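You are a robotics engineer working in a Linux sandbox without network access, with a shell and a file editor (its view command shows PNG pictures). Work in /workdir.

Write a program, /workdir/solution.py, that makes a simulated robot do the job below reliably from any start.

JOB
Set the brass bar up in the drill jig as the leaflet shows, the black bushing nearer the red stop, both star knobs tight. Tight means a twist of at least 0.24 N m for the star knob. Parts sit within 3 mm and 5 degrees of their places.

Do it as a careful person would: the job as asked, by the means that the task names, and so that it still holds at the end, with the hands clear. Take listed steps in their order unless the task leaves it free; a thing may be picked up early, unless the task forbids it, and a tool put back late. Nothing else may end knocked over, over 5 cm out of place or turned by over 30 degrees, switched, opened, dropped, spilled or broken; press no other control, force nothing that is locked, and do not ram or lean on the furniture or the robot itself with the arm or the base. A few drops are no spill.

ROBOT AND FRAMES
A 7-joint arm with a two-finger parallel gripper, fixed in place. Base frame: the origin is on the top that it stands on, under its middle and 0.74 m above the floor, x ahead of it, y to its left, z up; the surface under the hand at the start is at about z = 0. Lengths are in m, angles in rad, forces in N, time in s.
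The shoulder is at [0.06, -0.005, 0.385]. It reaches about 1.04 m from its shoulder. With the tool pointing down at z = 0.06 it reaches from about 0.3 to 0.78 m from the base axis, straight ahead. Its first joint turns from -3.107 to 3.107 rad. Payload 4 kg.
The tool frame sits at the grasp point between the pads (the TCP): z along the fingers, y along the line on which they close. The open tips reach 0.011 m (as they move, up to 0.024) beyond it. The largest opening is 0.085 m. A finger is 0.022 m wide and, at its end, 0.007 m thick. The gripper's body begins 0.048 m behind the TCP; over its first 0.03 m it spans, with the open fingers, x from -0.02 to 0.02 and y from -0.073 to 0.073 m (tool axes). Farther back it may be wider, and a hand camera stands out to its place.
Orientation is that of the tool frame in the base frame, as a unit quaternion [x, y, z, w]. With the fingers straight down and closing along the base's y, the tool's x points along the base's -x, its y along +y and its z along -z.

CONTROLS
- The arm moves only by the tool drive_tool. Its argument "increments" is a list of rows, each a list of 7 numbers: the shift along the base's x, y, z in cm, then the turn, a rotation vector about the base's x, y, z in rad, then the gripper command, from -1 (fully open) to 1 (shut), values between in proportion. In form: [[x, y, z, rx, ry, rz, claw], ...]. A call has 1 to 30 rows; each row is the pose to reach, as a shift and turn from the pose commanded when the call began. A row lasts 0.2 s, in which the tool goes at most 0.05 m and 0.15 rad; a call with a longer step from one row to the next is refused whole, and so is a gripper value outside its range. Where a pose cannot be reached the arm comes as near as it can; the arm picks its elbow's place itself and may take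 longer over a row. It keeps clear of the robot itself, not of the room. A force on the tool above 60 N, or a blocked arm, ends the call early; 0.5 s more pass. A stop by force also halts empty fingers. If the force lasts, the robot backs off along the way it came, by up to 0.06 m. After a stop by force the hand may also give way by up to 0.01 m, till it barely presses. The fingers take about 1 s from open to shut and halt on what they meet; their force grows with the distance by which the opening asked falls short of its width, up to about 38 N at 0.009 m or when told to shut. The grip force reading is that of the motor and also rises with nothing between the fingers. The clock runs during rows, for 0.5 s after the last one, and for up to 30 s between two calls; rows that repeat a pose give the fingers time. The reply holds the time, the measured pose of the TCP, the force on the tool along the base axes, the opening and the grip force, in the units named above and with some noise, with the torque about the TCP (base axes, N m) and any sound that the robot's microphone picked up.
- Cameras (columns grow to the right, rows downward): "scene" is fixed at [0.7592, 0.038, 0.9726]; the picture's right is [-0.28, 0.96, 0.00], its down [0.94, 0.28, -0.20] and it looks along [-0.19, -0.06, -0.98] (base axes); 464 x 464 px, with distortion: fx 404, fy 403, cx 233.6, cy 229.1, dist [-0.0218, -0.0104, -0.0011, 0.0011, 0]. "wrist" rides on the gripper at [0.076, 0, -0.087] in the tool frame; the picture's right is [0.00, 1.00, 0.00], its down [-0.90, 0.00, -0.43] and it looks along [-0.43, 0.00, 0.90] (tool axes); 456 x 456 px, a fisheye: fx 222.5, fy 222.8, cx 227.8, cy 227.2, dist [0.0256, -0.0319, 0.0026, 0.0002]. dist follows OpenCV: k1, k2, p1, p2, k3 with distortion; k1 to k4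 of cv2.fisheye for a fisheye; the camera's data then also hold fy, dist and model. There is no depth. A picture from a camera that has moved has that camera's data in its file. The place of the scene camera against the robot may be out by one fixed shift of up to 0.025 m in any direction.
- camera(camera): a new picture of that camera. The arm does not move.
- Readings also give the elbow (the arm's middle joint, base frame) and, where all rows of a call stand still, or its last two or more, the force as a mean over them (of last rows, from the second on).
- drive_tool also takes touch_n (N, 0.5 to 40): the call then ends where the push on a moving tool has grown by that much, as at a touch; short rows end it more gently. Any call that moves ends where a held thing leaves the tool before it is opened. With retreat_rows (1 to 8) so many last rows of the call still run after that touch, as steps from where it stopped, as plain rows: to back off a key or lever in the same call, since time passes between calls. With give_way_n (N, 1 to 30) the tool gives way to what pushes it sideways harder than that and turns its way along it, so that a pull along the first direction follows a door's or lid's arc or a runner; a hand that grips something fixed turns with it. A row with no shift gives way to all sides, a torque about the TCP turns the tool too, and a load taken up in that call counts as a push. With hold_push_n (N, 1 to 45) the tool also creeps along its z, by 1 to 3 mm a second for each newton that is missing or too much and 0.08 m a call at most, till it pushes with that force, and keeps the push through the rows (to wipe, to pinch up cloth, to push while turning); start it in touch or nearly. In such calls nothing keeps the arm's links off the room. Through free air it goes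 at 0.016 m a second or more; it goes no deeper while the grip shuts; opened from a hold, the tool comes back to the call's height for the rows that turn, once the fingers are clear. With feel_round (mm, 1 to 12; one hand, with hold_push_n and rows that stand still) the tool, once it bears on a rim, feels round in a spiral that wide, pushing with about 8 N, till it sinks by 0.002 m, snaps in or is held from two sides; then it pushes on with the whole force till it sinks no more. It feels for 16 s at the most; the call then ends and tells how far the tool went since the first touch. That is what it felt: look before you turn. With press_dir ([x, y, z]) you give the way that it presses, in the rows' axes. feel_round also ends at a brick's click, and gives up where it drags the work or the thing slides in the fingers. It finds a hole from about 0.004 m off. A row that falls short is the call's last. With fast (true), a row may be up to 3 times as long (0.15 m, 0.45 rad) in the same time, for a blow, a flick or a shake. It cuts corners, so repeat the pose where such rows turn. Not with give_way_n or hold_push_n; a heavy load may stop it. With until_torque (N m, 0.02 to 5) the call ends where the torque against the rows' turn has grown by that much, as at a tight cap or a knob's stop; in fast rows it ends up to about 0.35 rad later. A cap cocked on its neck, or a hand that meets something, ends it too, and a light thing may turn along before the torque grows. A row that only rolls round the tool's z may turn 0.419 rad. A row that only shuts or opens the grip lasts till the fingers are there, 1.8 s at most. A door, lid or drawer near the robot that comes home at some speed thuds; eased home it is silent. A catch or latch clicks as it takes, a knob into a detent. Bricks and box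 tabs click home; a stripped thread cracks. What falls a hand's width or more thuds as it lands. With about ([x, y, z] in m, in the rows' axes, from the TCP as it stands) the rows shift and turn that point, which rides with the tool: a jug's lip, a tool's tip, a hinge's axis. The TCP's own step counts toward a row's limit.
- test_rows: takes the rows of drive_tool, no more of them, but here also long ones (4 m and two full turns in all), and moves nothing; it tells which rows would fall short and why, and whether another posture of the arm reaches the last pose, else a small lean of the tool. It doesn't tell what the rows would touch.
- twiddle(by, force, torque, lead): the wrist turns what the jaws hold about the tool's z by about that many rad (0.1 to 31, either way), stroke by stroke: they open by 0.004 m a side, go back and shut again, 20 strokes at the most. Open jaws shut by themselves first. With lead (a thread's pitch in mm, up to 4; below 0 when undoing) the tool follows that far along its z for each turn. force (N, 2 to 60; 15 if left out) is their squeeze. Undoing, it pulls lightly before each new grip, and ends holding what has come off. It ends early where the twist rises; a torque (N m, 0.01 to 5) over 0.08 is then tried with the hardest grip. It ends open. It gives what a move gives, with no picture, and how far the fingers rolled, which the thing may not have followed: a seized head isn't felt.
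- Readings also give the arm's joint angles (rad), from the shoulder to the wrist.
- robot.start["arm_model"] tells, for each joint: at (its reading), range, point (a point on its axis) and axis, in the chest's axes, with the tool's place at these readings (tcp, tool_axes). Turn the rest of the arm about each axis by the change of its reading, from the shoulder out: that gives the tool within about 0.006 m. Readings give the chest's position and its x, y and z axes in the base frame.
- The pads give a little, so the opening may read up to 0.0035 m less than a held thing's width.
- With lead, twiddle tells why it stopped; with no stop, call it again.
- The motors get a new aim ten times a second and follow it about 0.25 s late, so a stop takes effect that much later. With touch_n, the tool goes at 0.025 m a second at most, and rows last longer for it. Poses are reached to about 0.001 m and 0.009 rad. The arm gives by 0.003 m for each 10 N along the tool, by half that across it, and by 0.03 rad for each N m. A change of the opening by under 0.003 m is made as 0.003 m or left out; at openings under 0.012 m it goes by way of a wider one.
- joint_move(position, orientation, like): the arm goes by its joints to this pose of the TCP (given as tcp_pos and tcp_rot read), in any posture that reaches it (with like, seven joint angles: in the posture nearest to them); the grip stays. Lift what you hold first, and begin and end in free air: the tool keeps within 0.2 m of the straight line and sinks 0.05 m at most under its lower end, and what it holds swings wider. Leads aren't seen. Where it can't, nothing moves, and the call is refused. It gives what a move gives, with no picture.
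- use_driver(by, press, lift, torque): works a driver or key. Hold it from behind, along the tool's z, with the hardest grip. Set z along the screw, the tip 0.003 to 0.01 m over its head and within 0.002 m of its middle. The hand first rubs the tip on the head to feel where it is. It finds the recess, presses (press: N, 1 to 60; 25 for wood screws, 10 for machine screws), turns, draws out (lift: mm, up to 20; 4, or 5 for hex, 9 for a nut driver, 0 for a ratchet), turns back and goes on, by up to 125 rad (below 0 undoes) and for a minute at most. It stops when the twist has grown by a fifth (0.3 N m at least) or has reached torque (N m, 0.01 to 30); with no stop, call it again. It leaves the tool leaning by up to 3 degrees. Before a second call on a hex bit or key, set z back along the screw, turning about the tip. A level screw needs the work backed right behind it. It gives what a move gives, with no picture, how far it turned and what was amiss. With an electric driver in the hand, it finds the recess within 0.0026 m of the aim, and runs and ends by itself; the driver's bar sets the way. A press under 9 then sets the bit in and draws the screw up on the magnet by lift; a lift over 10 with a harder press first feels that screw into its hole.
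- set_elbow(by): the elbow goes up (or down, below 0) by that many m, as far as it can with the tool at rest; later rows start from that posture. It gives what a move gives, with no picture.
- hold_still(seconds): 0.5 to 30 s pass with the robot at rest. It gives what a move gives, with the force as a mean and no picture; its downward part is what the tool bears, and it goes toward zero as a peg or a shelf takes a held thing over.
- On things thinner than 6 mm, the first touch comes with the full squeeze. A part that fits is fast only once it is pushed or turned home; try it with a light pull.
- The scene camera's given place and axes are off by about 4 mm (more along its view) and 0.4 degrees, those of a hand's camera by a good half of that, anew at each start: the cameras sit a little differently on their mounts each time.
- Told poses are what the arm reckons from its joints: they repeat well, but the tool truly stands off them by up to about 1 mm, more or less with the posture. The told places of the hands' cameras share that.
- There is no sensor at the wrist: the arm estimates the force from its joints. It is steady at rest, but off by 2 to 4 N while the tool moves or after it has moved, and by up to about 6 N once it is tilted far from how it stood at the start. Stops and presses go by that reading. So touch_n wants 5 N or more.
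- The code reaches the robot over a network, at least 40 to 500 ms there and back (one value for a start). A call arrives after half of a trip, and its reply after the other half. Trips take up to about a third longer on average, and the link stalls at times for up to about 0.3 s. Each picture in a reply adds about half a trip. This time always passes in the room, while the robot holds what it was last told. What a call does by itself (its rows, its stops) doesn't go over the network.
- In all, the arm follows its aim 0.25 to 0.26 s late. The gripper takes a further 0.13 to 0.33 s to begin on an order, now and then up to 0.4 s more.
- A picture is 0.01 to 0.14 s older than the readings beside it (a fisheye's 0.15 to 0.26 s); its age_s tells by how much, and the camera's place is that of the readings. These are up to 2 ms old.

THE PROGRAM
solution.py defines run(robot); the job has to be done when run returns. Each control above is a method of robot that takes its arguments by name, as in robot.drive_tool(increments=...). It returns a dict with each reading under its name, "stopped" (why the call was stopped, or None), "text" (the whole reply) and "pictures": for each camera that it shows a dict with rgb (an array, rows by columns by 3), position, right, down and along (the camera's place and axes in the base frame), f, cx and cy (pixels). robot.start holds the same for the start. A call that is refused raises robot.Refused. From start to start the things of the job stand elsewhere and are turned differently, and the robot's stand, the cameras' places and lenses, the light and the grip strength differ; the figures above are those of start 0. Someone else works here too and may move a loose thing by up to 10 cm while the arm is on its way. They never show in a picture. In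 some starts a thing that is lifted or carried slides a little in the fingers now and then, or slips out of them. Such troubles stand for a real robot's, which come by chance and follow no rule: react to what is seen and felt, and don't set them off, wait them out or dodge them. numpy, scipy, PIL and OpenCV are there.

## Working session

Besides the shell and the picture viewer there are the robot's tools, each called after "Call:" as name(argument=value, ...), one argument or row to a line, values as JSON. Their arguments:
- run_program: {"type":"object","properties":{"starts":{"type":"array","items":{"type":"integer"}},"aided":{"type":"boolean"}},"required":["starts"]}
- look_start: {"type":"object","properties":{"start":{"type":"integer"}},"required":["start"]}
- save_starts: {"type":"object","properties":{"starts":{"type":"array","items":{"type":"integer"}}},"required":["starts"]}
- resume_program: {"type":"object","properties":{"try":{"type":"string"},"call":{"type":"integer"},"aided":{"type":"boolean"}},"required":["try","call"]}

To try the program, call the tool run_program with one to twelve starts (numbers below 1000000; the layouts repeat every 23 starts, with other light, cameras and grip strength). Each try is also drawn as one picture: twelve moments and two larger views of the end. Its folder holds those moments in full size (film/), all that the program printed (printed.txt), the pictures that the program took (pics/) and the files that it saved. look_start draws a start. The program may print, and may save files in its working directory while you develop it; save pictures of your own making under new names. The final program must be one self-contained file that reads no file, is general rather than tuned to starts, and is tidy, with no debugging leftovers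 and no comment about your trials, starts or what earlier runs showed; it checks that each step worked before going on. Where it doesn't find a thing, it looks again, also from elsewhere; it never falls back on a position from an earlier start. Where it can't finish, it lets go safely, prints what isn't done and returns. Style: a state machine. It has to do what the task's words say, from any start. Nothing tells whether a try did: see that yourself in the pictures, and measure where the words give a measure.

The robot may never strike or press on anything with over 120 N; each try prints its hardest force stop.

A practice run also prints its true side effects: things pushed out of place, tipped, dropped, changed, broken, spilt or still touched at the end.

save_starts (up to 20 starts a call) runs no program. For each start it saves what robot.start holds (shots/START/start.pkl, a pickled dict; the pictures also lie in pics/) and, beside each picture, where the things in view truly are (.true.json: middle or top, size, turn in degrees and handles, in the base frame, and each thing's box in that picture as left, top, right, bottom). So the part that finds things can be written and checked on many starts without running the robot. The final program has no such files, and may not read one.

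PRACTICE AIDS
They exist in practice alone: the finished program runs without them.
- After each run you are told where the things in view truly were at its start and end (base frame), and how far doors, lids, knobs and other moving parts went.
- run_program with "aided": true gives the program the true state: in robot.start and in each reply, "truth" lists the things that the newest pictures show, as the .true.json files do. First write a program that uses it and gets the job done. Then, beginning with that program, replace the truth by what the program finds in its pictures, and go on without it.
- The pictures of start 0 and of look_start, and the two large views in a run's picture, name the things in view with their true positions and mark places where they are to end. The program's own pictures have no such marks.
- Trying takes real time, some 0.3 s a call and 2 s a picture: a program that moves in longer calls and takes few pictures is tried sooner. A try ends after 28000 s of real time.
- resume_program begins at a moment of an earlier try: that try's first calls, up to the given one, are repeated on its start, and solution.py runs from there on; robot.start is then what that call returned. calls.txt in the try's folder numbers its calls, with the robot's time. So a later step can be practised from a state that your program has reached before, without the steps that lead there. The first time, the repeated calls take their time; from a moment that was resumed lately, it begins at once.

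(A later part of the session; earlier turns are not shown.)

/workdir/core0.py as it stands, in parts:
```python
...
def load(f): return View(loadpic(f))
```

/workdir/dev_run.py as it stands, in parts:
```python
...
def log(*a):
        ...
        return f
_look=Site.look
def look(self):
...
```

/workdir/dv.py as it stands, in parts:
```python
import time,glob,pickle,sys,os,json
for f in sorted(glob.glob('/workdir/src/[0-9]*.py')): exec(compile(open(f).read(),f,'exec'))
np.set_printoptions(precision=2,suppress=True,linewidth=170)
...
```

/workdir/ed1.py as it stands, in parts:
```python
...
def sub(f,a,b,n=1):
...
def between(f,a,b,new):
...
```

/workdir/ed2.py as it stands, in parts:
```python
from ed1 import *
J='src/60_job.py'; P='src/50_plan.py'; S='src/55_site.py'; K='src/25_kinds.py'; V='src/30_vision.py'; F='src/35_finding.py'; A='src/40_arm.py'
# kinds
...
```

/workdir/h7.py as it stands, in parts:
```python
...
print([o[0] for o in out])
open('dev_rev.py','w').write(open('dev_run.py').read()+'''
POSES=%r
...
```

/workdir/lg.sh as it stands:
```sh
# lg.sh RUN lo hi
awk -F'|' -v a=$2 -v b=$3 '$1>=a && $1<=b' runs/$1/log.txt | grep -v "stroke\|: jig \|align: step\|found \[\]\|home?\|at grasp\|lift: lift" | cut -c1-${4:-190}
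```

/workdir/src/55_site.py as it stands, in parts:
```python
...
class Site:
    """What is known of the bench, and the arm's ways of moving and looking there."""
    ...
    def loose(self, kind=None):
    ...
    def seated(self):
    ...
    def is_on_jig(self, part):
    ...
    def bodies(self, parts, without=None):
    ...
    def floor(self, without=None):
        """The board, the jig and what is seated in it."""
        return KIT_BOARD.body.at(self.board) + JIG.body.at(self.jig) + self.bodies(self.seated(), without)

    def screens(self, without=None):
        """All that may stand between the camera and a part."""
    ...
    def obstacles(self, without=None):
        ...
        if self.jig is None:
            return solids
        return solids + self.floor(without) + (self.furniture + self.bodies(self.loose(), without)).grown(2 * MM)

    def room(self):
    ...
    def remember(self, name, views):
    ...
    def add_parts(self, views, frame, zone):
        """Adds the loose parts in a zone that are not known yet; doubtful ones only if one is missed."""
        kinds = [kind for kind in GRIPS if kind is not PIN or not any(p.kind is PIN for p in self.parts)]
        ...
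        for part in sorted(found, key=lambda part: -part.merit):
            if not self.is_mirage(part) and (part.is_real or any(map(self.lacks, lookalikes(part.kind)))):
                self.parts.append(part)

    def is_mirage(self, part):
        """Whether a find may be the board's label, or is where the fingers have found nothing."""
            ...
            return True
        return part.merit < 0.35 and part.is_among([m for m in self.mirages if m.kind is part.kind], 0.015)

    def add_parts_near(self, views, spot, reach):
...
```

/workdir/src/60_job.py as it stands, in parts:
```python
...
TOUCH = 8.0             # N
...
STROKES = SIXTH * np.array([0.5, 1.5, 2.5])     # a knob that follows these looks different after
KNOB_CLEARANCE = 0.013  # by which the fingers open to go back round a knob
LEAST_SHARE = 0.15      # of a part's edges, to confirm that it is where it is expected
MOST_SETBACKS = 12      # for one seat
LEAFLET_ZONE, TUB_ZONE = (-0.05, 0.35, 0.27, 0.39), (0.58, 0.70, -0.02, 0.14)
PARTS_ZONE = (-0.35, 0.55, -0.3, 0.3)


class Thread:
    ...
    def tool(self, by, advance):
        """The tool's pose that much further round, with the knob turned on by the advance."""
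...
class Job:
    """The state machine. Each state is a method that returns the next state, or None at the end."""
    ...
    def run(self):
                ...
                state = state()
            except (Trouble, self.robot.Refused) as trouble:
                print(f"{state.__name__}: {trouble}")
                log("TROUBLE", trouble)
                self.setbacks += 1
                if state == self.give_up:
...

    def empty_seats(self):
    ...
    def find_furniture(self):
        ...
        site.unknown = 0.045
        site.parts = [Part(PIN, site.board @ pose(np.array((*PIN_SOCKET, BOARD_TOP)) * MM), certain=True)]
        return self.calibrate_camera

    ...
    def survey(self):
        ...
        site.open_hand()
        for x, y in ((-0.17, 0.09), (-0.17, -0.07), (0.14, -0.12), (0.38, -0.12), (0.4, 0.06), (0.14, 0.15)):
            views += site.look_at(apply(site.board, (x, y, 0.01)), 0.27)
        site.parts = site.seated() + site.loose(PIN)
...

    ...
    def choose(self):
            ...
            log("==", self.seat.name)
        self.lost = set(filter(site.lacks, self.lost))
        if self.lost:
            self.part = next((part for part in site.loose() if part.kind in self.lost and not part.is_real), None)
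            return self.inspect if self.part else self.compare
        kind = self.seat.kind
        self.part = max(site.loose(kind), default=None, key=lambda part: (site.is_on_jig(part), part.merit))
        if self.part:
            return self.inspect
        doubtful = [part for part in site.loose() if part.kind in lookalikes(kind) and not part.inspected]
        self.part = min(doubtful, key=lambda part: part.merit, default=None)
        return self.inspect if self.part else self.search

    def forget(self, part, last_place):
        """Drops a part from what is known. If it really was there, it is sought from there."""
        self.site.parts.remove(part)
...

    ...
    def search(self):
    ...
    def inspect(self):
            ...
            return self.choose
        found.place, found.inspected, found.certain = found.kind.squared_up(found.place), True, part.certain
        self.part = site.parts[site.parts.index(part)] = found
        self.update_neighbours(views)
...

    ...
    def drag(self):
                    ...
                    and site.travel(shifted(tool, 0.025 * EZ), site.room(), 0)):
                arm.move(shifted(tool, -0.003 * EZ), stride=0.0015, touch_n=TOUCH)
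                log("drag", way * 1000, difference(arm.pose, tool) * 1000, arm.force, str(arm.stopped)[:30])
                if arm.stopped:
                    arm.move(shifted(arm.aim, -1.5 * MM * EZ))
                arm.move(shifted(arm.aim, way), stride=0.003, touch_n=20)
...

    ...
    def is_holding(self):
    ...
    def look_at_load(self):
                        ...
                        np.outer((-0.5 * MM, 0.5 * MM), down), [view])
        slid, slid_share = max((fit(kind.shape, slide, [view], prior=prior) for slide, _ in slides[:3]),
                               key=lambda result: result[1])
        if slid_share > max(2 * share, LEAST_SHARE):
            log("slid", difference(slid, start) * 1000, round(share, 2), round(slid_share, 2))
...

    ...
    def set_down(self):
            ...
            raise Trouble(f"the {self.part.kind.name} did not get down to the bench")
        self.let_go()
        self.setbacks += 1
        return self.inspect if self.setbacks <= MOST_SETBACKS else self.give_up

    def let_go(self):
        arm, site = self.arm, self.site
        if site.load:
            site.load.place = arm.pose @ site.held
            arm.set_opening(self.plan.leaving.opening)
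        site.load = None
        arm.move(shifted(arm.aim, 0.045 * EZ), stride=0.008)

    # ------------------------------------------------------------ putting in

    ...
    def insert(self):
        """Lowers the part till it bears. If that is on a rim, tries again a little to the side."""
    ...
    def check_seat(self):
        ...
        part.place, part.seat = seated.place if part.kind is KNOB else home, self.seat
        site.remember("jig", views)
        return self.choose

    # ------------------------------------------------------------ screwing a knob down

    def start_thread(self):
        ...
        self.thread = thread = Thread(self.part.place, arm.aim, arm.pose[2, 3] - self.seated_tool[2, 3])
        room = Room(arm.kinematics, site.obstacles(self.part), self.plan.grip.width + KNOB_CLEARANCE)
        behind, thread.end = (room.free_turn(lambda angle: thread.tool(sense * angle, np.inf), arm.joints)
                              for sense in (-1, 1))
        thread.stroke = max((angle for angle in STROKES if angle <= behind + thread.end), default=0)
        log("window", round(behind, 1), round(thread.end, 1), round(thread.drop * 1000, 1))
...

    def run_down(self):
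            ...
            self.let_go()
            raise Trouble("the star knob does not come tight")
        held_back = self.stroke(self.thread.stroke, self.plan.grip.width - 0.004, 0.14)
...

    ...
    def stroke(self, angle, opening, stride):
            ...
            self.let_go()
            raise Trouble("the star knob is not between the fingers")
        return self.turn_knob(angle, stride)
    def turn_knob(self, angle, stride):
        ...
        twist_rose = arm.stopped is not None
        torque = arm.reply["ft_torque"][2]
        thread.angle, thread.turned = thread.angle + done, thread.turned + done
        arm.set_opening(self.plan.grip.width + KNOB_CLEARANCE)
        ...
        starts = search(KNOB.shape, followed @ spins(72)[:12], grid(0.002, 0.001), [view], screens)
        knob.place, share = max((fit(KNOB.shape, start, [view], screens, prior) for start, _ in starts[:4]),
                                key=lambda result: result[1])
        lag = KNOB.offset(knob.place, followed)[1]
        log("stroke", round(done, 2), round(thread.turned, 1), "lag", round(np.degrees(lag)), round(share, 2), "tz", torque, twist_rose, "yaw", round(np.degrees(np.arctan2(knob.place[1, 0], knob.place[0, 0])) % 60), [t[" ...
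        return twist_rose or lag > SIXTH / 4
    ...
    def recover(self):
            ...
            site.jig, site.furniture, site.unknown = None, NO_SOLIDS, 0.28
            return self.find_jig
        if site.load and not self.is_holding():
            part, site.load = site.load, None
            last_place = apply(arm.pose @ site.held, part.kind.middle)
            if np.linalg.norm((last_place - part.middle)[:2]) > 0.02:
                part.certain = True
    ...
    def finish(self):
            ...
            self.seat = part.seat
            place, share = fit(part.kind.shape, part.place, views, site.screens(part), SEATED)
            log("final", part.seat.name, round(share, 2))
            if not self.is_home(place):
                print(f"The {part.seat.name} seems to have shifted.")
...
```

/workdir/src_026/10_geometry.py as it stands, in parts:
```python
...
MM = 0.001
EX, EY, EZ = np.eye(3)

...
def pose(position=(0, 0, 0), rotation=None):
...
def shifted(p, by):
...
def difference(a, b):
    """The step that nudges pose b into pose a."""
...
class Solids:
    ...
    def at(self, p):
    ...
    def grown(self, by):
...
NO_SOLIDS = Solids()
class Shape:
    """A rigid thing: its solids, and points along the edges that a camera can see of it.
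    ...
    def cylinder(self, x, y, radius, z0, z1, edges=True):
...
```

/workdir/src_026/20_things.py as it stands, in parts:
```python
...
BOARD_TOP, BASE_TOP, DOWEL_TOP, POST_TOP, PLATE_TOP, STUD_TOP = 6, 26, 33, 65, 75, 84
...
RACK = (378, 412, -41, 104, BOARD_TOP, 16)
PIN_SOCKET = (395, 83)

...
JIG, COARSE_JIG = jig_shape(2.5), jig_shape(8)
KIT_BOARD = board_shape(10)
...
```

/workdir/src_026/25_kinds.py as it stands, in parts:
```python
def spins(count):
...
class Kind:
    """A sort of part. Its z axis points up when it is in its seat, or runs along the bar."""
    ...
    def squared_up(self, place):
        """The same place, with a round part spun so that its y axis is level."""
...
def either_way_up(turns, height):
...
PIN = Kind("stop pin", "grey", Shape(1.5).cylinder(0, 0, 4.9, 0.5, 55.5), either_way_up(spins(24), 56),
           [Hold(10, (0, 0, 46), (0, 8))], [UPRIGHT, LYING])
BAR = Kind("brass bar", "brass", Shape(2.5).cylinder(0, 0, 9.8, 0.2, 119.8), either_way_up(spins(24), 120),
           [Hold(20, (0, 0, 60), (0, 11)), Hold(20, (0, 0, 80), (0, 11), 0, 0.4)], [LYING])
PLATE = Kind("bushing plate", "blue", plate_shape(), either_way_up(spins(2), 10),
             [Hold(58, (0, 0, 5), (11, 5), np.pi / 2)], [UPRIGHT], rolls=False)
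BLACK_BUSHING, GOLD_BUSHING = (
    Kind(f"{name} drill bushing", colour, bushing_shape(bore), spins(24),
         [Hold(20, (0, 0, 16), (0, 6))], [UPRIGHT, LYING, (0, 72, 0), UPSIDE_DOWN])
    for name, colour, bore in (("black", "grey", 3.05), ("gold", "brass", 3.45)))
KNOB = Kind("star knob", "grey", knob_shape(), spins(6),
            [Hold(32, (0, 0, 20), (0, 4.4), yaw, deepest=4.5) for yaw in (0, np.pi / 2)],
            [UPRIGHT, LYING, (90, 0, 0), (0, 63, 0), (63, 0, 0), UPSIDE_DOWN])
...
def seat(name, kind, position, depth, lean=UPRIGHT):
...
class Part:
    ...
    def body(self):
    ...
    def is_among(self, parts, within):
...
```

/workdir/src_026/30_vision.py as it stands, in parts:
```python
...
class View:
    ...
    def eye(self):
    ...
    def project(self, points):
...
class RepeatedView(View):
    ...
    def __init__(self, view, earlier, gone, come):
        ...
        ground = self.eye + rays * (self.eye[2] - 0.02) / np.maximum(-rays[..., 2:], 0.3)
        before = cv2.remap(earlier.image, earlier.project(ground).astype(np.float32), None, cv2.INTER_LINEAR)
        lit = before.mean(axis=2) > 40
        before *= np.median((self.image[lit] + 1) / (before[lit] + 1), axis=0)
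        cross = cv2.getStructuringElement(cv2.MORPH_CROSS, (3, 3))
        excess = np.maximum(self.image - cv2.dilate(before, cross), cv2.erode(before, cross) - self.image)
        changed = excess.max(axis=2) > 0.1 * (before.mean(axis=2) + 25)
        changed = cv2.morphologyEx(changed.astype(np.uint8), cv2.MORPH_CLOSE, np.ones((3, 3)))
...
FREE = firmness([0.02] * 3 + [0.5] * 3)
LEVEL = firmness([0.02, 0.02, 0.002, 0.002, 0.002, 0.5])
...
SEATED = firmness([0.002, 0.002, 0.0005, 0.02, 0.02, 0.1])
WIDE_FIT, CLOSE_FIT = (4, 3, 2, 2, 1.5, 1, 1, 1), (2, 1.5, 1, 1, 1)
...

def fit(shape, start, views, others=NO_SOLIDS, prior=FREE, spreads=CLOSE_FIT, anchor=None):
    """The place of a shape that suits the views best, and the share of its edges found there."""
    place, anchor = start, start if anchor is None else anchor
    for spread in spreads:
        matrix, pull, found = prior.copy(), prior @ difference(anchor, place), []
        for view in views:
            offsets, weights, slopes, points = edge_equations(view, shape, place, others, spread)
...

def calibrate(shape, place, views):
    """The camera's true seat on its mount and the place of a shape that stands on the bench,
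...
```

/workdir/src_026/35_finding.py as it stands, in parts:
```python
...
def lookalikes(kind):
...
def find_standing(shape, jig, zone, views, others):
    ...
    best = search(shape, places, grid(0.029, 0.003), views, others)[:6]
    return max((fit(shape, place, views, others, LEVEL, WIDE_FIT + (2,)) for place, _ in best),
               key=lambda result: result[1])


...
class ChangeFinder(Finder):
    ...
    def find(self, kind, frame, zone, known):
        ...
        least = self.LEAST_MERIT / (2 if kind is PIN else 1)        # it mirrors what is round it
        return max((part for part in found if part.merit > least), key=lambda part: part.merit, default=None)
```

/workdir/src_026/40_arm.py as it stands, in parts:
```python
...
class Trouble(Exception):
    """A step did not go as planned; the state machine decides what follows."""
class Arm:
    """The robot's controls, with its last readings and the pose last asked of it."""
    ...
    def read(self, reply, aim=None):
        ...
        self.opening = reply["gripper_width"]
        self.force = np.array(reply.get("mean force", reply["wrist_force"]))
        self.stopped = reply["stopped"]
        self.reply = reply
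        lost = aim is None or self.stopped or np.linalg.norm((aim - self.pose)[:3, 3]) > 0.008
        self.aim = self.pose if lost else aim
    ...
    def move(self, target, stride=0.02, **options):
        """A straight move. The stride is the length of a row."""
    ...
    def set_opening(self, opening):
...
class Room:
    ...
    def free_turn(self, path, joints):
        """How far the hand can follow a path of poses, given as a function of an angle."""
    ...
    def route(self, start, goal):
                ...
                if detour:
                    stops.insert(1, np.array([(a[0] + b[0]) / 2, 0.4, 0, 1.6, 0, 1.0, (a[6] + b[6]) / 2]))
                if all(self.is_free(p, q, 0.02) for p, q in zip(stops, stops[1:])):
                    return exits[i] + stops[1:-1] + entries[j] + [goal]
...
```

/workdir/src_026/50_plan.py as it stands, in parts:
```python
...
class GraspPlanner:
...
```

```bash
cd /workdir && export OMP_NUM_THREADS=1 OPENBLAS_NUM_THREADS=1 && python - <<'E'
from ed1 import *
J='src/60_job.py'; A='src/40_arm.py'
sub(A,'''        self.force = np.array(reply.get("mean force", reply["wrist_force"]))
''','')
sub(A,'''        self.reply = reply
''','')
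sub('dev_run.py','_look=Site.look','''_read=Arm.read
def read(self,reply,aim=None):
    _read(self,reply,aim); self.reply=reply; self.force=np.array(reply.get("mean force", reply["wrist_force"]))
Arm.read=read
_look=Site.look''')
sub(J,'''        torque = arm.reply["ft_torque"][2]
''','')
sub(J,'''        knob.place, share = max((fit(KNOB.shape, start, [view], screens, prior) for start, _ in starts[:4]),
                                key=lambda result: result[1])
''','''        knob.place, _ = best_fit(KNOB.shape, starts[:4], [view], screens, prior)
''')
sub(J,'round(np.degrees(lag)), round(share, 2), "tz", torque,','round(np.degrees(lag)),')
sub(J,'''        slid, slid_share = max((fit(kind.shape, slide, [view], prior=prior) for slide, _ in slides[:3]),
                               key=lambda result: result[1])
''','''        slid, slid_share = best_fit(kind.shape, slides[:3], [view], prior=prior)
''')
sub('src/35_finding.py','''    return max((fit(shape, place, views, others, LEVEL, WIDE_FIT + (2,)) for place, _ in best),
               key=lambda result: result[1])
''','''    return best_fit(shape, best, views, others, LEVEL, WIDE_FIT + (2,))
''')
sub('src/30_vision.py','''def fit(shape, start, views, others=NO_SOLIDS, prior=FREE, spreads=CLOSE_FIT, anchor=None):
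    """The place of a shape that suits the views best, and the share of its edges found there."""
    place, anchor = start, start if anchor is None else anchor
    for spread in spreads:
        matrix, pull, found = prior.copy(), prior @ difference(anchor, place), []
''','''def fit(shape, start, views, others=NO_SOLIDS, prior=FREE, spreads=CLOSE_FIT):
    """The place of a shape that suits the views best, and the share of its edges found there."""
    place = start
    for spread in spreads:
        matrix, pull, found = prior.copy(), prior @ difference(start, place), []
''')
sub('src/30_vision.py','''def calibrate(shape, place, views):''','''def best_fit(shape, starts, views, others=NO_SOLIDS, prior=FREE, spreads=CLOSE_FIT):
    """The best of the fits that begin at the results of a search."""
    return max((fit(shape, start, views, others, prior, spreads) for start, _ in starts),
               key=lambda result: result[1])


def calibrate(shape, place, views):''')
sub(J,'''            place, share = fit(part.kind.shape, part.place, views, site.screens(part), SEATED)
            log("final", part.seat.name, round(share, 2))
''','''            place, _ = fit(part.kind.shape, part.place, views, site.screens(part), SEATED)
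''')
E
grep -n "anchor" src/*.py | head; cat > fin.py <<'E'
import glob,re,ast,collections
s=''.join(open(f).read() for f in sorted(glob.glob('src/[0-9]*.py')))
s=''.join(l for l in s.splitlines(True) if not re.match(r'\s*(if plan: )?log\(',l))
open('final.py','w').write(s)
t=ast.parse(s)
names=collections.Counter(re.findall(r'[A-Za-z_][A-Za-z_0-9]*',re.sub(r'""".*?"""|#[^\n]*','',s,flags=re.S)))
defs=set()
for n in ast.walk(t):
    if isinstance(n,(ast.FunctionDef,ast.ClassDef)): defs.add(n.name)
    if isinstance(n,ast.Name) and isinstance(n.ctx,ast.Store): defs.add(n.id)
    if isinstance(n,ast.Attribute) and isinstance(n.ctx,ast.Store): defs.add(n.attr)
    if isinstance(n,ast.alias): defs.add(n.asname or n.name)
print('once:',[d for d in defs if names[d]<2])
stored={n.attr for n in ast.walk(t) if isinstance(n,ast.Attribute) and isinstance(n.ctx,ast.Store)}
loaded={n.attr for n in ast.walk(t) if isinstance(n,ast.Attribute) and isinstance(n.ctx,ast.Load)}
print('attr never read:',stored-loaded)
for f in ast.walk(t):
    if isinstance(f,ast.FunctionDef):
        st={n.id for n in ast.walk(f) if isinstance(n,ast.Name) and isinstance(n.ctx,ast.Store)}|{a.arg for a in f.args.args}
        ld={n.id for n in ast.walk(f) if isinstance(n,ast.Name) and isinstance(n.ctx,ast.Load)}
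        u=st-ld-{'_','self'}
        if u: print('unused in',f.name,u)
for i,l in enumerate(s.splitlines(),1):
    if len(l)>105: print(i,len(l),l.strip()[:70])
print(len(s.splitlines()),'lines')
E
python fin.py
```

```text
src/10_geometry.py:183:        anchors = np.vstack([face, face[0], face[0] + along])
src/10_geometry.py:184:        normals *= np.sign(((anchors - middle) * normals).sum(axis=1))[:, None]
src/10_geometry.py:185:        self.body += Solids([np.c_[normals, (normals * anchors).sum(axis=1) * MM]])
once: ['EX', '__add__']
attr never read: set()
unused in find_all {'mask'}
429 107 BAR = Kind("brass bar", "brass", Shape(2.5).cylinder(0, 0, 9.8, 0.2, 1
623 109 before = cv2.remap(earlier.image, earlier.project(ground).astype(np.fl
627 106 excess = np.maximum(self.image - cv2.dilate(before, cross), cv2.erode(
948 109 return max((part for part in found if part.merit > least), key=lambda 
1212 106 stops.insert(1, np.array([(a[0] + b[0]) / 2, 0.4, 0, 1.6, 0, 1.0, (a[6
1443 106 return KIT_BOARD.body.at(self.board) + JIG.body.at(self.jig) + self.bo
1458 113 return solids + self.floor(without) + (self.furniture + self.bodies(se
1535 106 if not self.is_mirage(part) and (part.is_real or any(map(self.lacks, l
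1542 107 return part.merit < 0.35 and part.is_among([m for m in self.mirages if
1681 106 site.parts = [Part(PIN, site.board @ pose(np.array((*PIN_SOCKET, BOARD
1716 109 for x, y in ((-0.17, 0.09), (-0.17, -0.07), (0.14, -0.12), (0.38, -0.1
1735 114 self.part = next((part for part in site.loose() if part.kind in self.l
1738 108 self.part = max(site.loose(kind), default=None, key=lambda part: (site
1741 106 doubtful = [part for part in site.loose() if part.kind in lookalikes(k
1812 108 found.place, found.inspected, found.certain = found.kind.squared_up(fo
2119 106 behind, thread.end = (room.free_turn(lambda angle: thread.tool(sense *
2206 lines
```

```bash
cd /workdir && export OMP_NUM_THREADS=1 OPENBLAS_NUM_THREADS=1 && python - <<'E'
from ed1 import *
J='src/60_job.py'; A='src/40_arm.py'; S='src/55_site.py'; V='src/30_vision.py'; F='src/35_finding.py'; K='src/25_kinds.py'
sub('src/10_geometry.py','EX, EY, EZ = np.eye(3)','EY, EZ = np.eye(3)[1:]')
sub('dv.py','from solution import *','from solution import *\nEX=np.eye(3)[0]') if 'from solution import *' in open('dv.py').read() else print('dv?')
sub(K,'''BAR = Kind("brass bar", "brass", Shape(2.5).cylinder(0, 0, 9.8, 0.2, 119.8), either_way_up(spins(24), 120),
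''','''BAR = Kind("brass bar", "brass", Shape(2.5).cylinder(0, 0, 9.8, 0.2, 119.8),
           either_way_up(spins(24), 120),
''')
sub(V,'''        before = cv2.remap(earlier.image, earlier.project(ground).astype(np.float32), None, cv2.INTER_LINEAR)
''','''        sources = earlier.project(ground).astype(np.float32)
        before = cv2.remap(earlier.image, sources, None, cv2.INTER_LINEAR)
''')
sub(V,'''        excess = np.maximum(self.image - cv2.dilate(before, cross), cv2.erode(before, cross) - self.image)
''','''        excess = np.maximum(self.image - cv2.dilate(before, cross),
                            cv2.erode(before, cross) - self.image)
''')
sub(F,'''        return max((part for part in found if part.merit > least), key=lambda part: part.merit, default=None)
''','''        found = [part for part in found if part.merit > least]
        return max(found, key=lambda part: part.merit, default=None)
''')
sub(A,'''                    stops.insert(1, np.array([(a[0] + b[0]) / 2, 0.4, 0, 1.6, 0, 1.0, (a[6] + b[6]) / 2]))
''','''                    halfway = (a + b) / 2
                    stops.insert(1, np.array([halfway[0], 0.4, 0, 1.6, 0, 1.0, halfway[6]]))
''')
sub(S,'''        return KIT_BOARD.body.at(self.board) + JIG.body.at(self.jig) + self.bodies(self.seated(), without)
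''','''        return (KIT_BOARD.body.at(self.board) + JIG.body.at(self.jig)
                + self.bodies(self.seated(), without))
''')
sub(S,'''        return solids + self.floor(without) + (self.furniture + self.bodies(self.loose(), without)).grown(2 * MM)
''','''        uncertain = self.furniture + self.bodies(self.loose(), without)
        return solids + self.floor(without) + uncertain.grown(2 * MM)
''')
sub(S,'''            if not self.is_mirage(part) and (part.is_real or any(map(self.lacks, lookalikes(part.kind)))):
''','''            wanted = part.is_real or any(map(self.lacks, lookalikes(part.kind)))
            if wanted and not self.is_mirage(part):
''')
sub(S,'''        """Adds the loose parts in a zone that are not known yet; doubtful ones only if one is missed."""''','''        """Adds the loose parts in a zone that are not known yet; doubtful ones only if some lack."""''')
sub(S,'''        return part.merit < 0.35 and part.is_among([m for m in self.mirages if m.kind is part.kind], 0.015)
''','''        mirages = [mirage for mirage in self.mirages if mirage.kind is part.kind]
        return part.merit < 0.35 and part.is_among(mirages, 0.015)
''')
sub(J,'''        site.parts = [Part(PIN, site.board @ pose(np.array((*PIN_SOCKET, BOARD_TOP)) * MM), certain=True)]
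''','''        site.parts = [Part(PIN, site.board @ PIN_SOCKET, certain=True)]
''')
sub('src/20_things.py','PIN_SOCKET = (395, 83)','PIN_SOCKET = pose(np.array((395, 83, BOARD_TOP)) * MM)      # in the rack, where the pin is kept')
sub(J,'''        for x, y in ((-0.17, 0.09), (-0.17, -0.07), (0.14, -0.12), (0.38, -0.12), (0.4, 0.06), (0.14, 0.15)):
''','''        for x, y in SURVEY_SPOTS:
''')
sub(J,'''PARTS_ZONE = (-0.35, 0.55, -0.3, 0.3)
''','''PARTS_ZONE = (-0.35, 0.55, -0.3, 0.3)
SURVEY_SPOTS = (-0.17, 0.09), (-0.17, -0.07), (0.14, -0.12), (0.38, -0.12), (0.4, 0.06), (0.14, 0.15)
''')
sub(J,'''LEAFLET_ZONE, TUB_ZONE =''','''
# Zones (x0, x1, y0, y1) and spots to look at, in the frame of the jig on its board.
LEAFLET_ZONE, TUB_ZONE =''')
between(J,'''        self.lost = set(filter''','''    def forget(''','''        self.lost = set(filter(site.lacks, self.lost))
        if self.lost:
            doubtful = [part for part in site.loose() if part.kind in self.lost and not part.is_real]
            self.part = doubtful[0] if doubtful else None
            return self.inspect if self.part else self.compare
        kind = self.seat.kind
        if site.loose(kind):
            self.part = max(site.loose(kind), key=lambda part: (site.is_on_jig(part), part.merit))
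            return self.inspect
        alike = [part for part in site.loose() if part.kind in lookalikes(kind) and not part.inspected]
        self.part = min(alike, key=lambda part: part.merit, default=None)
        return self.inspect if self.part else self.search

''')
sub(J,'''        found.place, found.inspected, found.certain = found.kind.squared_up(found.place), True, part.certain
''','''        found = replace(found, place=found.kind.squared_up(found.place),
                        inspected=True, certain=part.certain)
''')
sub(J,'''        behind, thread.end = (room.free_turn(lambda angle: thread.tool(sense * angle, np.inf), arm.joints)
                              for sense in (-1, 1))
''','''        behind = room.free_turn(lambda angle: thread.tool(-angle, np.inf), arm.joints)
        thread.end = room.free_turn(lambda angle: thread.tool(angle, np.inf), arm.joints)
''')
# letting go of a knob on its thread
between(J,'    def let_go(self):','    # ------------------------------------------------------------ putting in','''    def let_go(self):
        arm, site = self.arm, self.site
        if site.load:
            site.load.place = arm.pose @ site.held
        arm.set_opening(self.plan.leaving.opening if site.load else KNOB_OPENING)
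        site.load = self.thread = None
        arm.move(shifted(arm.aim, 0.045 * EZ), stride=0.008)

''')
sub(J,'KNOB_CLEARANCE = 0.013  # by which the fingers open to go back round a knob','KNOB_OPENING = 0.045    # at which the fingers go back round a knob')
sub(J,'self.plan.grip.width + KNOB_CLEARANCE','KNOB_OPENING',2)
sub(J,'''            self.let_go()
            raise Trouble("the star knob does not come tight")''','''            raise Trouble("the star knob does not come tight")''')
sub(J,'''            self.let_go()
            raise Trouble("the star knob is not between the fingers")''','''            raise Trouble("the star knob is not between the fingers")''')
sub(J,'''            return self.find_jig
        if site.load and not self.is_holding():
''','''            return self.find_jig
        if self.thread:
            self.let_go()
        if site.load and not self.is_holding():
''')
sub(J,'''touch_n=TOUCH)
            self.let_go()
        arm.move(shifted(arm.aim, 0.06 * EZ), touch_n=25)''','''touch_n=TOUCH)
        if site.load or self.thread:
            self.let_go()
        arm.move(shifted(arm.aim, 0.06 * EZ), touch_n=25)''')
sub(J,'except (Trouble, self.robot.Refused) as trouble:','except (Trouble, ValueError, self.robot.Refused) as trouble:')
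sub(J,'''                log("TROUBLE", trouble)
''','''                log("TROUBLE", trouble, "" if isinstance(trouble, Trouble) else traceback.format_exc())
''')
sub(J,'''        site.remember("jig", views)
        return self.choose
''','''        site.remember("jig", views)
        print(f"The {self.seat.name} is in place.")
        return self.choose
''')
E
head -5 dv.py; sh mk.sh; python fin.py; python -c "import final"; sed -n '/^class Job/,/def find_jig/p' final.py
```

```text
dv?
import time,glob,pickle,sys,os,json
for f in sorted(glob.glob('/workdir/src/[0-9]*.py')): exec(compile(open(f).read(),f,'exec'))
np.set_printoptions(precision=2,suppress=True,linewidth=170)
def mkview(e,corr=np.eye(4)): return View(e['pic'],corr,hand_solids(e.get('opening',0.085)).at(e['tool']))
def draw(v,items,zoom=True,size=400,half=None,label='',gamma=0.65):
2298 solution.py
once: ['__add__']
attr never read: set()
unused in find_all {'mask'}
2222 lines
class Job:
    """The state machine. Each state is a method that returns the next state, or None at the end."""

    def __init__(self, robot):
        self.robot, self.site = robot, Site(robot)
        self.arm = self.site.arm
        self.wide_views = []
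        self.seat = self.part = self.plan = self.thread = None
        self.seated_tool = None     # the tool's pose when the held part is home
        self.grasped = None         # the held part's pose in the tool frame when it was taken
        self.unseen_at = None       # where a part was last not made out from above it
        self.lost = set()           # the kinds of which a part has gone since it was seen
        self.searches = {}          # for each kind of part, the places left to look for one
        self.setbacks = self.misses = self.drags = 0

    def run(self):
        state = self.find_jig
        while state:
            try:
                state = state()
            except (Trouble, ValueError, self.robot.Refused) as trouble:
                print(f"{state.__name__}: {trouble}")
                self.setbacks += 1
                if state == self.give_up:
                    break
                state = self.recover if self.setbacks <= MOST_SETBACKS else self.give_up
        for seat in self.empty_seats():
            print(f"Not done: the {seat.name} is not in place.")

    def empty_seats(self):
        return [seat for seat in SEATS if all(part.seat is not seat for part in self.site.parts)]

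    # ------------------------------------------------------------ getting to know the bench

    def find_jig(self):
```

```bash
cd /workdir && export OMP_NUM_THREADS=1 OPENBLAS_NUM_THREADS=1 && python - <<'E'
from ed1 import *
J='src/60_job.py'
between(J,'''        state = self.find_jig
        while state:''','''        for seat in self.empty_seats():
            print''','''        state, steps = self.find_jig, 0
        while state:
            log("--", state.__name__)
            steps += 1
            if steps == MOST_STEPS:
                state = self.give_up
            try:
                state = state()
            except (Trouble, ValueError, self.robot.Refused) as trouble:
                print(f"{state.__name__}: {trouble}")
                log("TROUBLE", trouble, "" if isinstance(trouble, Trouble) else traceback.format_exc())
                self.setbacks += 1
                if state == self.give_up:
                    break
                state = self.recover if self.setbacks <= MOST_SETBACKS else self.give_up
        log("steps", steps)
''')
sub(J,'''MOST_SETBACKS = 12      # for one seat
''','''MOST_SETBACKS = 12      # for one seat
MOST_STEPS = 800        # from state to state, in the whole job
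''')
open('dev_room.py','w').write('''

FINGER_ROOM=0.15; FAILED=set(); _fp=Job.find_plan
def find_plan(self,direct):
    if direct and self.part.kind in (PLATE,BLACK_BUSHING) and self.part.kind not in FAILED:
        FAILED.add(self.part.kind); log('INJECT no plan'); return None
    return _fp(self,direct)
Job.find_plan=find_plan
_rd=Job.run_down
def run_down(self):
    if self.thread.turned>15 and 'k' not in FAILED:
        FAILED.add('k'); self.arm.set_opening(0.028); raise Trouble('injected trouble on the thread')
    return _rd(self)
Job.run_down=run_down
''')
E
sh mk.sh "dev_run.py dev_room.py"; python fin.py
```

```text
2317 solution.py
once: ['__add__']
attr never read: set()
unused in find_all {'mask'}
2226 lines
```

Call:
run_program(
  starts=[156,175,177],
  aided=true,
)

```text
start 156: the program ran to its end; ended at 1744 s after 786 calls; force stops 0; side effects: none; picture: runs/027_start156/film.png
truly, at the start (base frame, m): vee block middle [0.114, -0.284, 0.021], turned -5.0 degrees; vee block middle [0.026, -0.272, 0.015], turned 65.0 degrees; stop pin middle [0.675, -0.26, 0.034], turned 0.0 degrees; brass bar middle [0.335, -0.196, 0.016], turned 107.0 degrees; bushing plate middle [0.485, -0.391, 0.011], turned -171.0 degrees; black drill bushing middle [0.708, -0.41, 0.017], turned 155.0 degrees; gold drill bushing middle [0.64, -0.537, 0.011], turned -90.0 degrees; star knob middle [0.616, -0.362, 0.019], turned -116.0 degrees; star knob middle [0.559, -0.492, 0.013], turned 88.0 degrees; jig base middle [0.28, -0.343, 0.045], turned 0.0 degrees
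truly, at the end (base frame, m): vee block middle [0.234, -0.344, 0.041], turned 0.0 degrees; vee block middle [0.324, -0.344, 0.041], turned 180.0 degrees; stop pin middle [0.346, -0.344, 0.04], turned 94.0 degrees; brass bar middle [0.279, -0.344, 0.054], turned 0.0 degrees; bushing plate middle [0.279, -0.344, 0.07], turned 180.0 degrees; black drill bushing middle [0.264, -0.344, 0.076], turned 139.0 degrees; gold drill bushing middle [0.294, -0.344, 0.076], turned 105.0 degrees; star knob middle [0.28, -0.305, 0.088], turned 98.0 degrees; star knob middle [0.279, -0.381, 0.088], turned 156.0 degrees; jig base middle [0.28, -0.343, 0.045], turned 0.0 degrees; jig kit board middle [0.41, -0.3, 0.011], turned 0.0 degrees; drill jig leaflet middle [0.429, -0.014, 0.133], turned -3.0 degrees
truly, parts that move: mower starter handle slides from 0 (shut) to 450 (open) mm: -0 at the start, -0 to -0 on the way, -0 at the end
The vee block by the red stop is in place.
There is no room to take the vee block.
The vee block by the pin is in place.
insert: the stop pin does not go into its seat
insert: the stop pin does not go into its seat
The stop pin is in place.
The brass bar is in place.
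There is no room to take the bushing plate.
The bushing plate is in place.
There is no room to take the black drill bushing.
The black bushing is in place.
The gold bushing is in place.
run_down: injected trouble on the thread
The first star knob is in place.
The second star knob is in place.
786|1744 finish: END [] cpu 339 MB 234

start 175: the program ran to its end; ended at 1514 s after 696 calls; force stops 0; side effects: none; picture: runs/027_start175/film.png
truly, at the start (base frame, m): vee block middle [0.096, -0.311, 0.018], turned -11.0 degrees; vee block middle [0.066, -0.152, 0.015], turned 42.0 degrees; stop pin middle [0.675, -0.16, 0.034], turned 0.0 degrees; brass bar middle [0.564, -0.045, 0.01], turned -159.0 degrees; bushing plate middle [0.439, -0.455, 0.005], turned -29.0 degrees; black drill bushing middle [0.547, -0.277, 0.017], turned -122.0 degrees; gold drill bushing middle [0.614, -0.378, 0.011], turned -74.0 degrees; star knob middle [0.643, -0.258, 0.019], turned -103.0 degrees; star knob middle [0.552, -0.379, 0.013], turned -81.0 degrees; jig kit board middle [0.41, -0.2, 0.011], turned 0.0 degrees; drill jig leaflet middle [0.363, 0.109, 0.133], turned 0.0 degrees; jig base middle [0.28, -0.243, 0.045], turned 0.0 degrees
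truly, at the end (base frame, m): vee block middle [0.234, -0.244, 0.041], turned 180.0 degrees; vee block middle [0.324, -0.245, 0.041], turned 180.0 degrees; stop pin middle [0.346, -0.244, 0.04], turned 151.0 degrees; brass bar middle [0.279, -0.245, 0.054], turned 180.0 degrees; bushing plate middle [0.28, -0.244, 0.07], turned 0.0 degrees; black drill bushing middle [0.265, -0.244, 0.076], turned -137.0 degrees; gold drill bushing middle [0.295, -0.245, 0.076], turned -44.0 degrees; star knob middle [0.279, -0.206, 0.088], turned -83.0 degrees; star knob middle [0.279, -0.282, 0.088], turned 36.0 degrees; jig base middle [0.279, -0.244, 0.045], turned 0.0 degrees; jig kit board middle [0.41, -0.201, 0.011], turned 0.0 degrees; drill jig leaflet middle [0.363, 0.109, 0.133], turned 0.0 degrees
truly, parts that move: mower starter handle slides from 0 (shut) to 450 (open) mm: -0 at the start, -0 to -0 on the way, -0 at the end
The vee block by the red stop is in place.
carry: a move was stopped: the held thing left the tool; the commanded pose is now the measured one
The vee block by the pin is in place.
lift: a move was stopped: stopped in row 3: the held thing left the tool; the commanded pose is now the measured one
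The stop pin is in place.
The brass bar is in place.
There is no room to take the bushing plate.
The bushing plate is in place.
There is no room to take the black drill bushing.
The black bushing is in place.
The gold bushing is in place.
run_down: injected trouble on the thread
The first star knob is in place.
The second star knob is in place.
695|1514 finish: END [] cpu 248 MB 274

start 177: the program ran to its end; ended at 1493 s after 663 calls; force stops 0; side effects: none; picture: runs/027_start177/film.png
truly, at the start (base frame, m): vee block middle [0.289, -0.143, 0.02], turned 19.0 degrees; vee block middle [0.226, -0.067, 0.021], turned 155.0 degrees; stop pin middle [0.59, 0.364, 0.034], turned 45.0 degrees; brass bar middle [0.37, 0.262, 0.016], turned -64.0 degrees; bushing plate middle [0.545, 0.073, 0.01], turned 29.0 degrees; black drill bushing middle [0.639, 0.144, 0.01], turned 45.0 degrees; gold drill bushing middle [0.669, 0.197, 0.011], turned -130.0 degrees; star knob middle [0.524, 0.222, 0.019], turned 64.0 degrees; star knob middle [0.656, 0.392, 0.013], turned 32.0 degrees; drill jig leaflet middle [0.235, 0.345, 0.133], turned 51.0 degrees; mower starter handle middle [0.124, 0.521, 0.029], slid to -0.0 (shut 0.0, open 0.45); jig kit board middle [0.431, 0.149, 0.011], turned 45.0 degrees; mower bail middle [-0.082, 0.521, 0.245], turned to -0.0 degrees (shut 0.0, open 36.0)
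truly, at the end (base frame, m): vee block middle [0.338, -0.006, 0.041], turned 45.0 degrees; vee block middle [0.402, 0.058, 0.041], turned -135.0 degrees; stop pin middle [0.418, 0.073, 0.04], turned -165.0 degrees; brass bar middle [0.37, 0.026, 0.054], turned 45.0 degrees; bushing plate middle [0.37, 0.026, 0.07], turned -134.0 degrees; black drill bushing middle [0.36, 0.015, 0.076], turned -48.0 degrees; gold drill bushing middle [0.38, 0.037, 0.076], turned -101.0 degrees; star knob middle [0.397, -0.001, 0.088], turned -48.0 degrees; star knob middle [0.343, 0.053, 0.088], turned 20.0 degrees; jig base middle [0.37, 0.026, 0.045], turned 45.0 degrees; jig kit board middle [0.431, 0.148, 0.011], turned 45.0 degrees; drill jig leaflet middle [0.235, 0.345, 0.133], turned 51.0 degrees
truly, parts that move: mower starter handle slides from 0 (shut) to 450 (open) mm: -0 at the start, -0 to -0 on the way, -0 at the end; mower bail turns from 0 (shut) to 36 (open) degrees: -0 at the start, -0 to -0 on the way, -0 at the end
pick: the vee block is not seen where it was
The vee block by the red stop is in place.
The vee block by the pin is in place.
pick: the stop pin is not seen where it was
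The stop pin is in place.
The brass bar is in place.
There is no room to take the bushing plate.
The bushing plate is in place.
There is no room to take the black drill bushing.
The black bushing is in place.
The gold bushing is in place.
run_down: injected trouble on the thread
The first star knob is in place.
The second star knob is in place.
662|1493 finish: END [] cpu 260 MB 233
```

```bash
cd /workdir; sh lg.sh 027_start156 85 330 170 | grep -v "align: held\|closed\|hover" | head -80
```

```text
89|201 check_seat: seated 0.46 0.47 T[-0.8 -0.  -0.3]/0
89|201 choose: == vee block by the pin
96|214 inspect: inspect vee block [-254.1   71.     0. ] [-0.  -0.  64.7] 0.31 0.27 T[-0.8  0.3 -0.1]/0
96|214 plan_grasp: plan 0.13 direct open 0.062 tilts [0.  0.1] grip [ 0.   0.  31.9] [  0. 180.   0.]
115|272 insert: down [0. 0. 0.] [ 0.8 -0.2  0.6  1.3 -3.2 -1.3] [ 1.8 -1.1 -1.8] stopped in row 12: t 0.044
125|285 check_seat: seated 0.48 0.48 T[-1.3  0.1 -0.6]/0
125|285 choose: == stop pin
133|300 inspect: inspect stop pin [395.1  83.5   6. ] [-0. -0. -0.] 0.33 0.14 T[-0.6 -0.  -0.4]/0
133|300 plan_grasp: plan 0.23 direct open 0.028 tilts [0.  0.1] grip [ 0.   0.  65.7] [  0. 180.   0.]
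152|337 insert: down [0. 0. 0.] [-0.2 -0.3 13.7 -1.2 -4.7 -0. ] [-1.5 -1.8  0.7] stopped in row 9: th 0.0101
155|342 insert: down [ 0. -2.  0.] [ 0.7 -0.4 13.6 -2.6  5.2  0. ] [ 0.4 -1.   0.4] stopped in row 9: th 0.0101
158|346 insert: down [-0.  2.  0.] [ 0.   0.7 13.6  5.9 -3.3 -1.4] [-0.3  0.2  1. ] stopped in row 8: th 0.0101
161|351 insert: down [-1.7 -1.   0. ] [ 0.  -0.5 13.6 -4.1  6.6  0. ] [-0.1 -1.4  1.2] stopped in row 9: th 0.0101
164|355 insert: down [1.7 1.  0. ] [-0.2  0.  13.2 -4.  -1.9 -1.4] [-1.8 -1.6  1.2] stopped in row 9: th 0.0101
167|360 insert: down [-1.7  1.   0. ] [ 0.2  0.1 13.5  7.3 -1.8 -0. ] [-0.2 -1.4  2. ] stopped in row 9: th 0.0101
170|365 insert: down [ 1.7 -1.   0. ] [-0.3 -0.6 12.7 -4.  -1.9 -1.4] [-1.2 -0.3  0.7] stopped in row 10: t 0.0101
173|370 insert: down [ 0. -4.  0.] [ 0.2  0.6 12.3 -2.6 -3.3 -1.4] [-0.9 -1.1  0.7] stopped in row 9: th 0.0101
176|374 insert: down [-0.  4.  0.] [-0.2  0.1 13.1  1.6  3.8  4.2] [-0.8 -0.3  1.7] stopped in row 9: th 0.0101
177|375 insert: TROUBLE the stop pin does not go into its seat 
186|388 insert: down [0. 0. 0.] [ 0.3 -0.8 13.  -0.1  1.   0. ] [-0.9 -1.3  0.5] stopped in row 10: t 0.0101
189|393 insert: down [-0. -2.  0.] [ 0.   0.2 12.6  1.3  2.4 -0. ] [ 0.1 -1.1  2.1] stopped in row 9: th 0.0101
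192|398 insert: down [0. 2. 0.] [ 0.1 -0.1 12.8  1.3  2.4 -0. ] [-0.5  0.1  0.9] stopped in row 10: t 0.0101
195|402 insert: down [-1.7 -1.   0. ] [ 0.3  0.2 12.5 -4.4 -8.9  1.4] [-0.9  0.1  2. ] stopped in row 9: th 0.0101
198|407 insert: down [1.7 1.  0. ] [-0.4 -0.4 11.8  1.3  2.4 -0. ] [-0.3 -0.7  0.6] stopped in row 10: t 0.0101
201|412 insert: down [-1.7  1.   0. ] [-0.2  0.3 11.5  1.3  2.4 -0. ] [-0.1 -1.3  2.3] stopped in row 10: t 0.0101
204|417 insert: down [ 1.7 -1.   0. ] [-0.  -0.4 10.8  1.3  2.4 -0. ] [ 0.1 -1.8  0.8] stopped in row 11: t 0.0101
207|422 insert: down [-0. -4.  0.] [-0.1  0.2  9.8 -3.  -7.5  2.8] [ 0.9 -0.9  1.2] stopped in row 11: t 0.0101
210|428 insert: down [0. 4. 0.] [ 0.5 -0.2  9.1  4.1  2.4 -8.5] [-0.6 -1.3  1. ] stopped in row 12: t 0.0101
211|429 insert: TROUBLE the stop pin does not go into its seat 
216|436 set_down: held [-0.  -0.2 -0.  -0.   0.1  0. ] 0.05 0.0101 T[-1.5 -6.7 -3.7]/29
218|442 set_down: set down [ 0.  -0.3 -3.4  1.5  1.3 -0. ] [-0.9 -2.4  1. ] None
229|458 inspect: inspect stop pin [   1.5 -179.    -3.6] [ -0.1   0.  180. ] 0.02 0.01 T[ 4.4 13.  19.1]/90
229|458 inspect: gone
229|458 inspect: found [('stop ', 0.2, 0.2, 'T[-0.5  0.  -0.1]/90')]
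235|471 inspect: inspect stop pin [ -10.7 -218.8    5.2] [-58.6  75.5  58.6] 0.29 0.26 T[-0.8  0.2 -0.1]/90
241|477 inspect: inspect stop pin [ -10.8 -219.     5.2] [-79.6 -62.  -79.6] 0.29 0.27 T[-1.   0.1 -0.1]/90
241|477 plan_grasp: plan 2.23 [-180.  -180.    -0.3] [-0.  -0.   0.1] open 0.028 tilts [30. 60.] grip [34.8  0.  46.7] [  -0. -120.   -0.]
255|511 set_down: held [ 0.1  0.4  0.  -0.2 -0.   0.3] 0.38 0.0095 T[-0.2 -0.4 -0.6]/180
257|517 set_down: set down [-0.1 -0.6 -0.1 -2.6  5.5  1. ] [-1.8 -1.2  6.4] None
268|535 inspect: inspect stop pin [-180.4 -179.9   -0.3] [ -0.   -0.  -14.7] 0.3 0.13 T[-0.4  0.3 -0.5]/180
268|535 plan_grasp: plan 0.23 direct open 0.028 tilts [0.  0.1] grip [ 0.   0.  65.7] [  0. 180.   0.]
287|580 insert: down [0. 0. 0.] [ 0.4 -0.3 -0.2  0.1 -2.  -0. ] [-1.5  0.6  6. ] None 0.0101
296|593 check_seat: seated 0.25 0.3 T[-0.1 -0.2 -0.2]/180
296|593 choose: == brass bar
302|602 inspect: inspect brass bar [72.6 89.7 15.8] [-81.9  60.2  81.8] 0.44 0.5 T[-1.  -0.1 -0.3]/0
302|602 plan_grasp: plan 1.37 direct open 0.03 tilts [10.  10.1] grip [-78.8   0.   31.5] [  0. 100.   0.]
320|656 insert: down [0. 0. 0.] [-0.  -0.2  0.2  0.   1.2  1.9] [-1.2 -1.9 -0.4] stopped in row 24: t 0.0196
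329|668 check_seat: seated 0.49 0.5 T[-0.4 -0.2 -0.1]/1
329|668 choose: == bushing plate
```

```bash
cd /workdir && for r in 175 177; do grep -A6 "INJECT no plan" runs/027_start$r/log.txt | cut -c1-150; grep "steps" runs/027_start$r/log.txt; done; grep -B4 -A6 "not seen where" runs/027_start177/log.txt | cut -c1-170
```

```text
265|590 plan_grasp: INJECT no plan
265|590 make_room: plan 0.0 [300. 120.   6.] [   0.1    0.1 -135. ] open 0.05 tilts [0. 0.] grip [ 0.   0.  38.8] [  0. 180.   0.]
269|606 pick: hover [-0.5  0.1 -0.  -0.   0.  -4. ] 0.31
270|608 pick: at grasp [ 0.  -0.4 -0.4 -1.9 -0.7 -1.3] None [0.  0.2 0. ]
271|610 pick: closed 0.0325 20.7 [-0.1  0.2  0.2]
271|610 pick: home? 310.3 38.8 0.0
272|612 lift: lift 0.0325 [-0.2  0.8  0.7] None
--
325|704 plan_grasp: INJECT no plan
325|704 make_room: plan 0.0 [ 120.  -180.     0.2] [   0.1    0.1 -135. ] open 0.05 tilts [0. 0.] grip [ 0.   0.  38.8] [ 127.3 -127.3   -0. ]
330|722 pick: hover [ 0.1 -0.1 -0.  -0.  -0.   3. ] 0.3
331|724 pick: at grasp [-0.3 -0.1  0.2  0.2  4.5 -1.5] None [-0.4  2.4 -0.6]
332|726 pick: closed 0.0325 20.9 [-0.5  2.4 -0.3]
332|726 pick: home? 382.9 0.1 0.0
333|728 lift: lift 0.0325 [ 0.4  1.3 -1.2] None
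695|1514 finish: steps 167
224|524 plan_grasp: INJECT no plan
224|524 plan_grasp: plan 0.48 direct open 0.076 tilts [14.8 10. ] grip [ 0.9 -0.   9.9] [  7.9  -7.9 -89.8]
228|550 pick: hover [-0.3  0.1  0.  -0.   0.  -0.4] 0.68
229|553 pick: at grasp [ 0.5  0.2 -0.5  0.3  0.9  1.3] None [-2.  -1.7  0.2]
230|555 pick: closed 0.058 38.1 [-1.9 -2.2  0.4]
231|556 lift: lift 0.058 [ 0.3  0.1 -1.2] None
236|571 align: held [-0.1  0.8  0.1 -0.1 -0.1  0.4] 0.35 0.058 T[-0.7  0.4  0. ]/1
--
256|607 plan_grasp: INJECT no plan
256|607 make_room: plan 0.25 [ 120.  -180.    -0.9] [  0.   0. -45.] open 0.038 tilts [10. 10.] grip [-2.8  0.  30.8] [  0. 170.   0.]
261|632 pick: hover [-0.3  0.8 -0.  -0.   0.   0. ] 0.3
262|635 pick: at grasp [ 0.   0.2 -0.6 -4.2  2.8 -2.8] None [-1.9 -1.2 -0.4]
263|637 pick: closed 0.0199 38.9 [-1.3  0.4  2.1]
264|639 lift: lift 0.0199 [-0.3 -0.9 -0.1] None
269|650 set_down: held [ 0.1  0.   0.  -0.  -0.2 -0. ] 0.16 0.0199 T[ 0.9 -0.   0.8]/0
662|1493 finish: steps 164
66|168 inspect: found []
66|168 inspect: home? 129.8 70.4 0.0
66|168 plan_grasp: plan 0.52 direct open 0.062 tilts [20. 20.] grip [ 6.5  0.  30.8] [  -0. -160.   -0.]
70|189 pick: hover [-0.  -0.2 -0.   0.   0.  -0.4] 0.14
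70|189 pick: TROUBLE the vee block is not seen where it was 
77|202 inspect: inspect vee block [-253.1  -24.9    0.3] [  0.   -0.1 128.6] 0.33 0.3 T[ 0.3 -0.3 -0.1]/0
77|202 inspect: found []
77|202 inspect: home? 211.2 51.3 0.0
77|202 plan_grasp: plan 0.27 direct open 0.062 tilts [10. 10.] grip [ 3.3  0.  31.6] [  -0. -170.   -0.]
82|220 pick: hover [ 0.5 -0.1 -0.   0.   0.1  0.7] 0.32
83|223 pick: at grasp [-0.2  0.6 -0.5  2.5  1.7  1.4] None [-1.7 -1.8  1.6]
--
145|355 inspect: found []
145|355 inspect: home? 338.3 0.1 0.0
145|355 plan_grasp: plan 0.24 direct open 0.028 tilts [0. 0.] grip [ 0.   0.  65.7] [  0. 180.   0.]
149|362 pick: hover [-0.1 -0.1 -0.  -0.   0.   0. ] 0.05
149|362 pick: TROUBLE the stop pin is not seen where it was 
158|374 inspect: inspect stop pin [394.5  83.7   6. ] [0.1 0.  0. ] 0.19 0.07 T[-0.2  0.1 -0.3]/0
158|374 inspect: found []
158|374 inspect: home? 338.3 0.0 0.0
158|374 plan_grasp: plan 0.24 direct open 0.028 tilts [0. 0.] grip [ 0.   0.  65.7] [  0. 180.   0.]
164|394 pick: hover [ 1.1  0.1  0.  -0.   0.  -0. ] 0.27
165|397 pick: at grasp [ 0.2 -0.2 -0.6  1.7 -2.2  1.9] None [-0.2 -1.3 -0.2]
```

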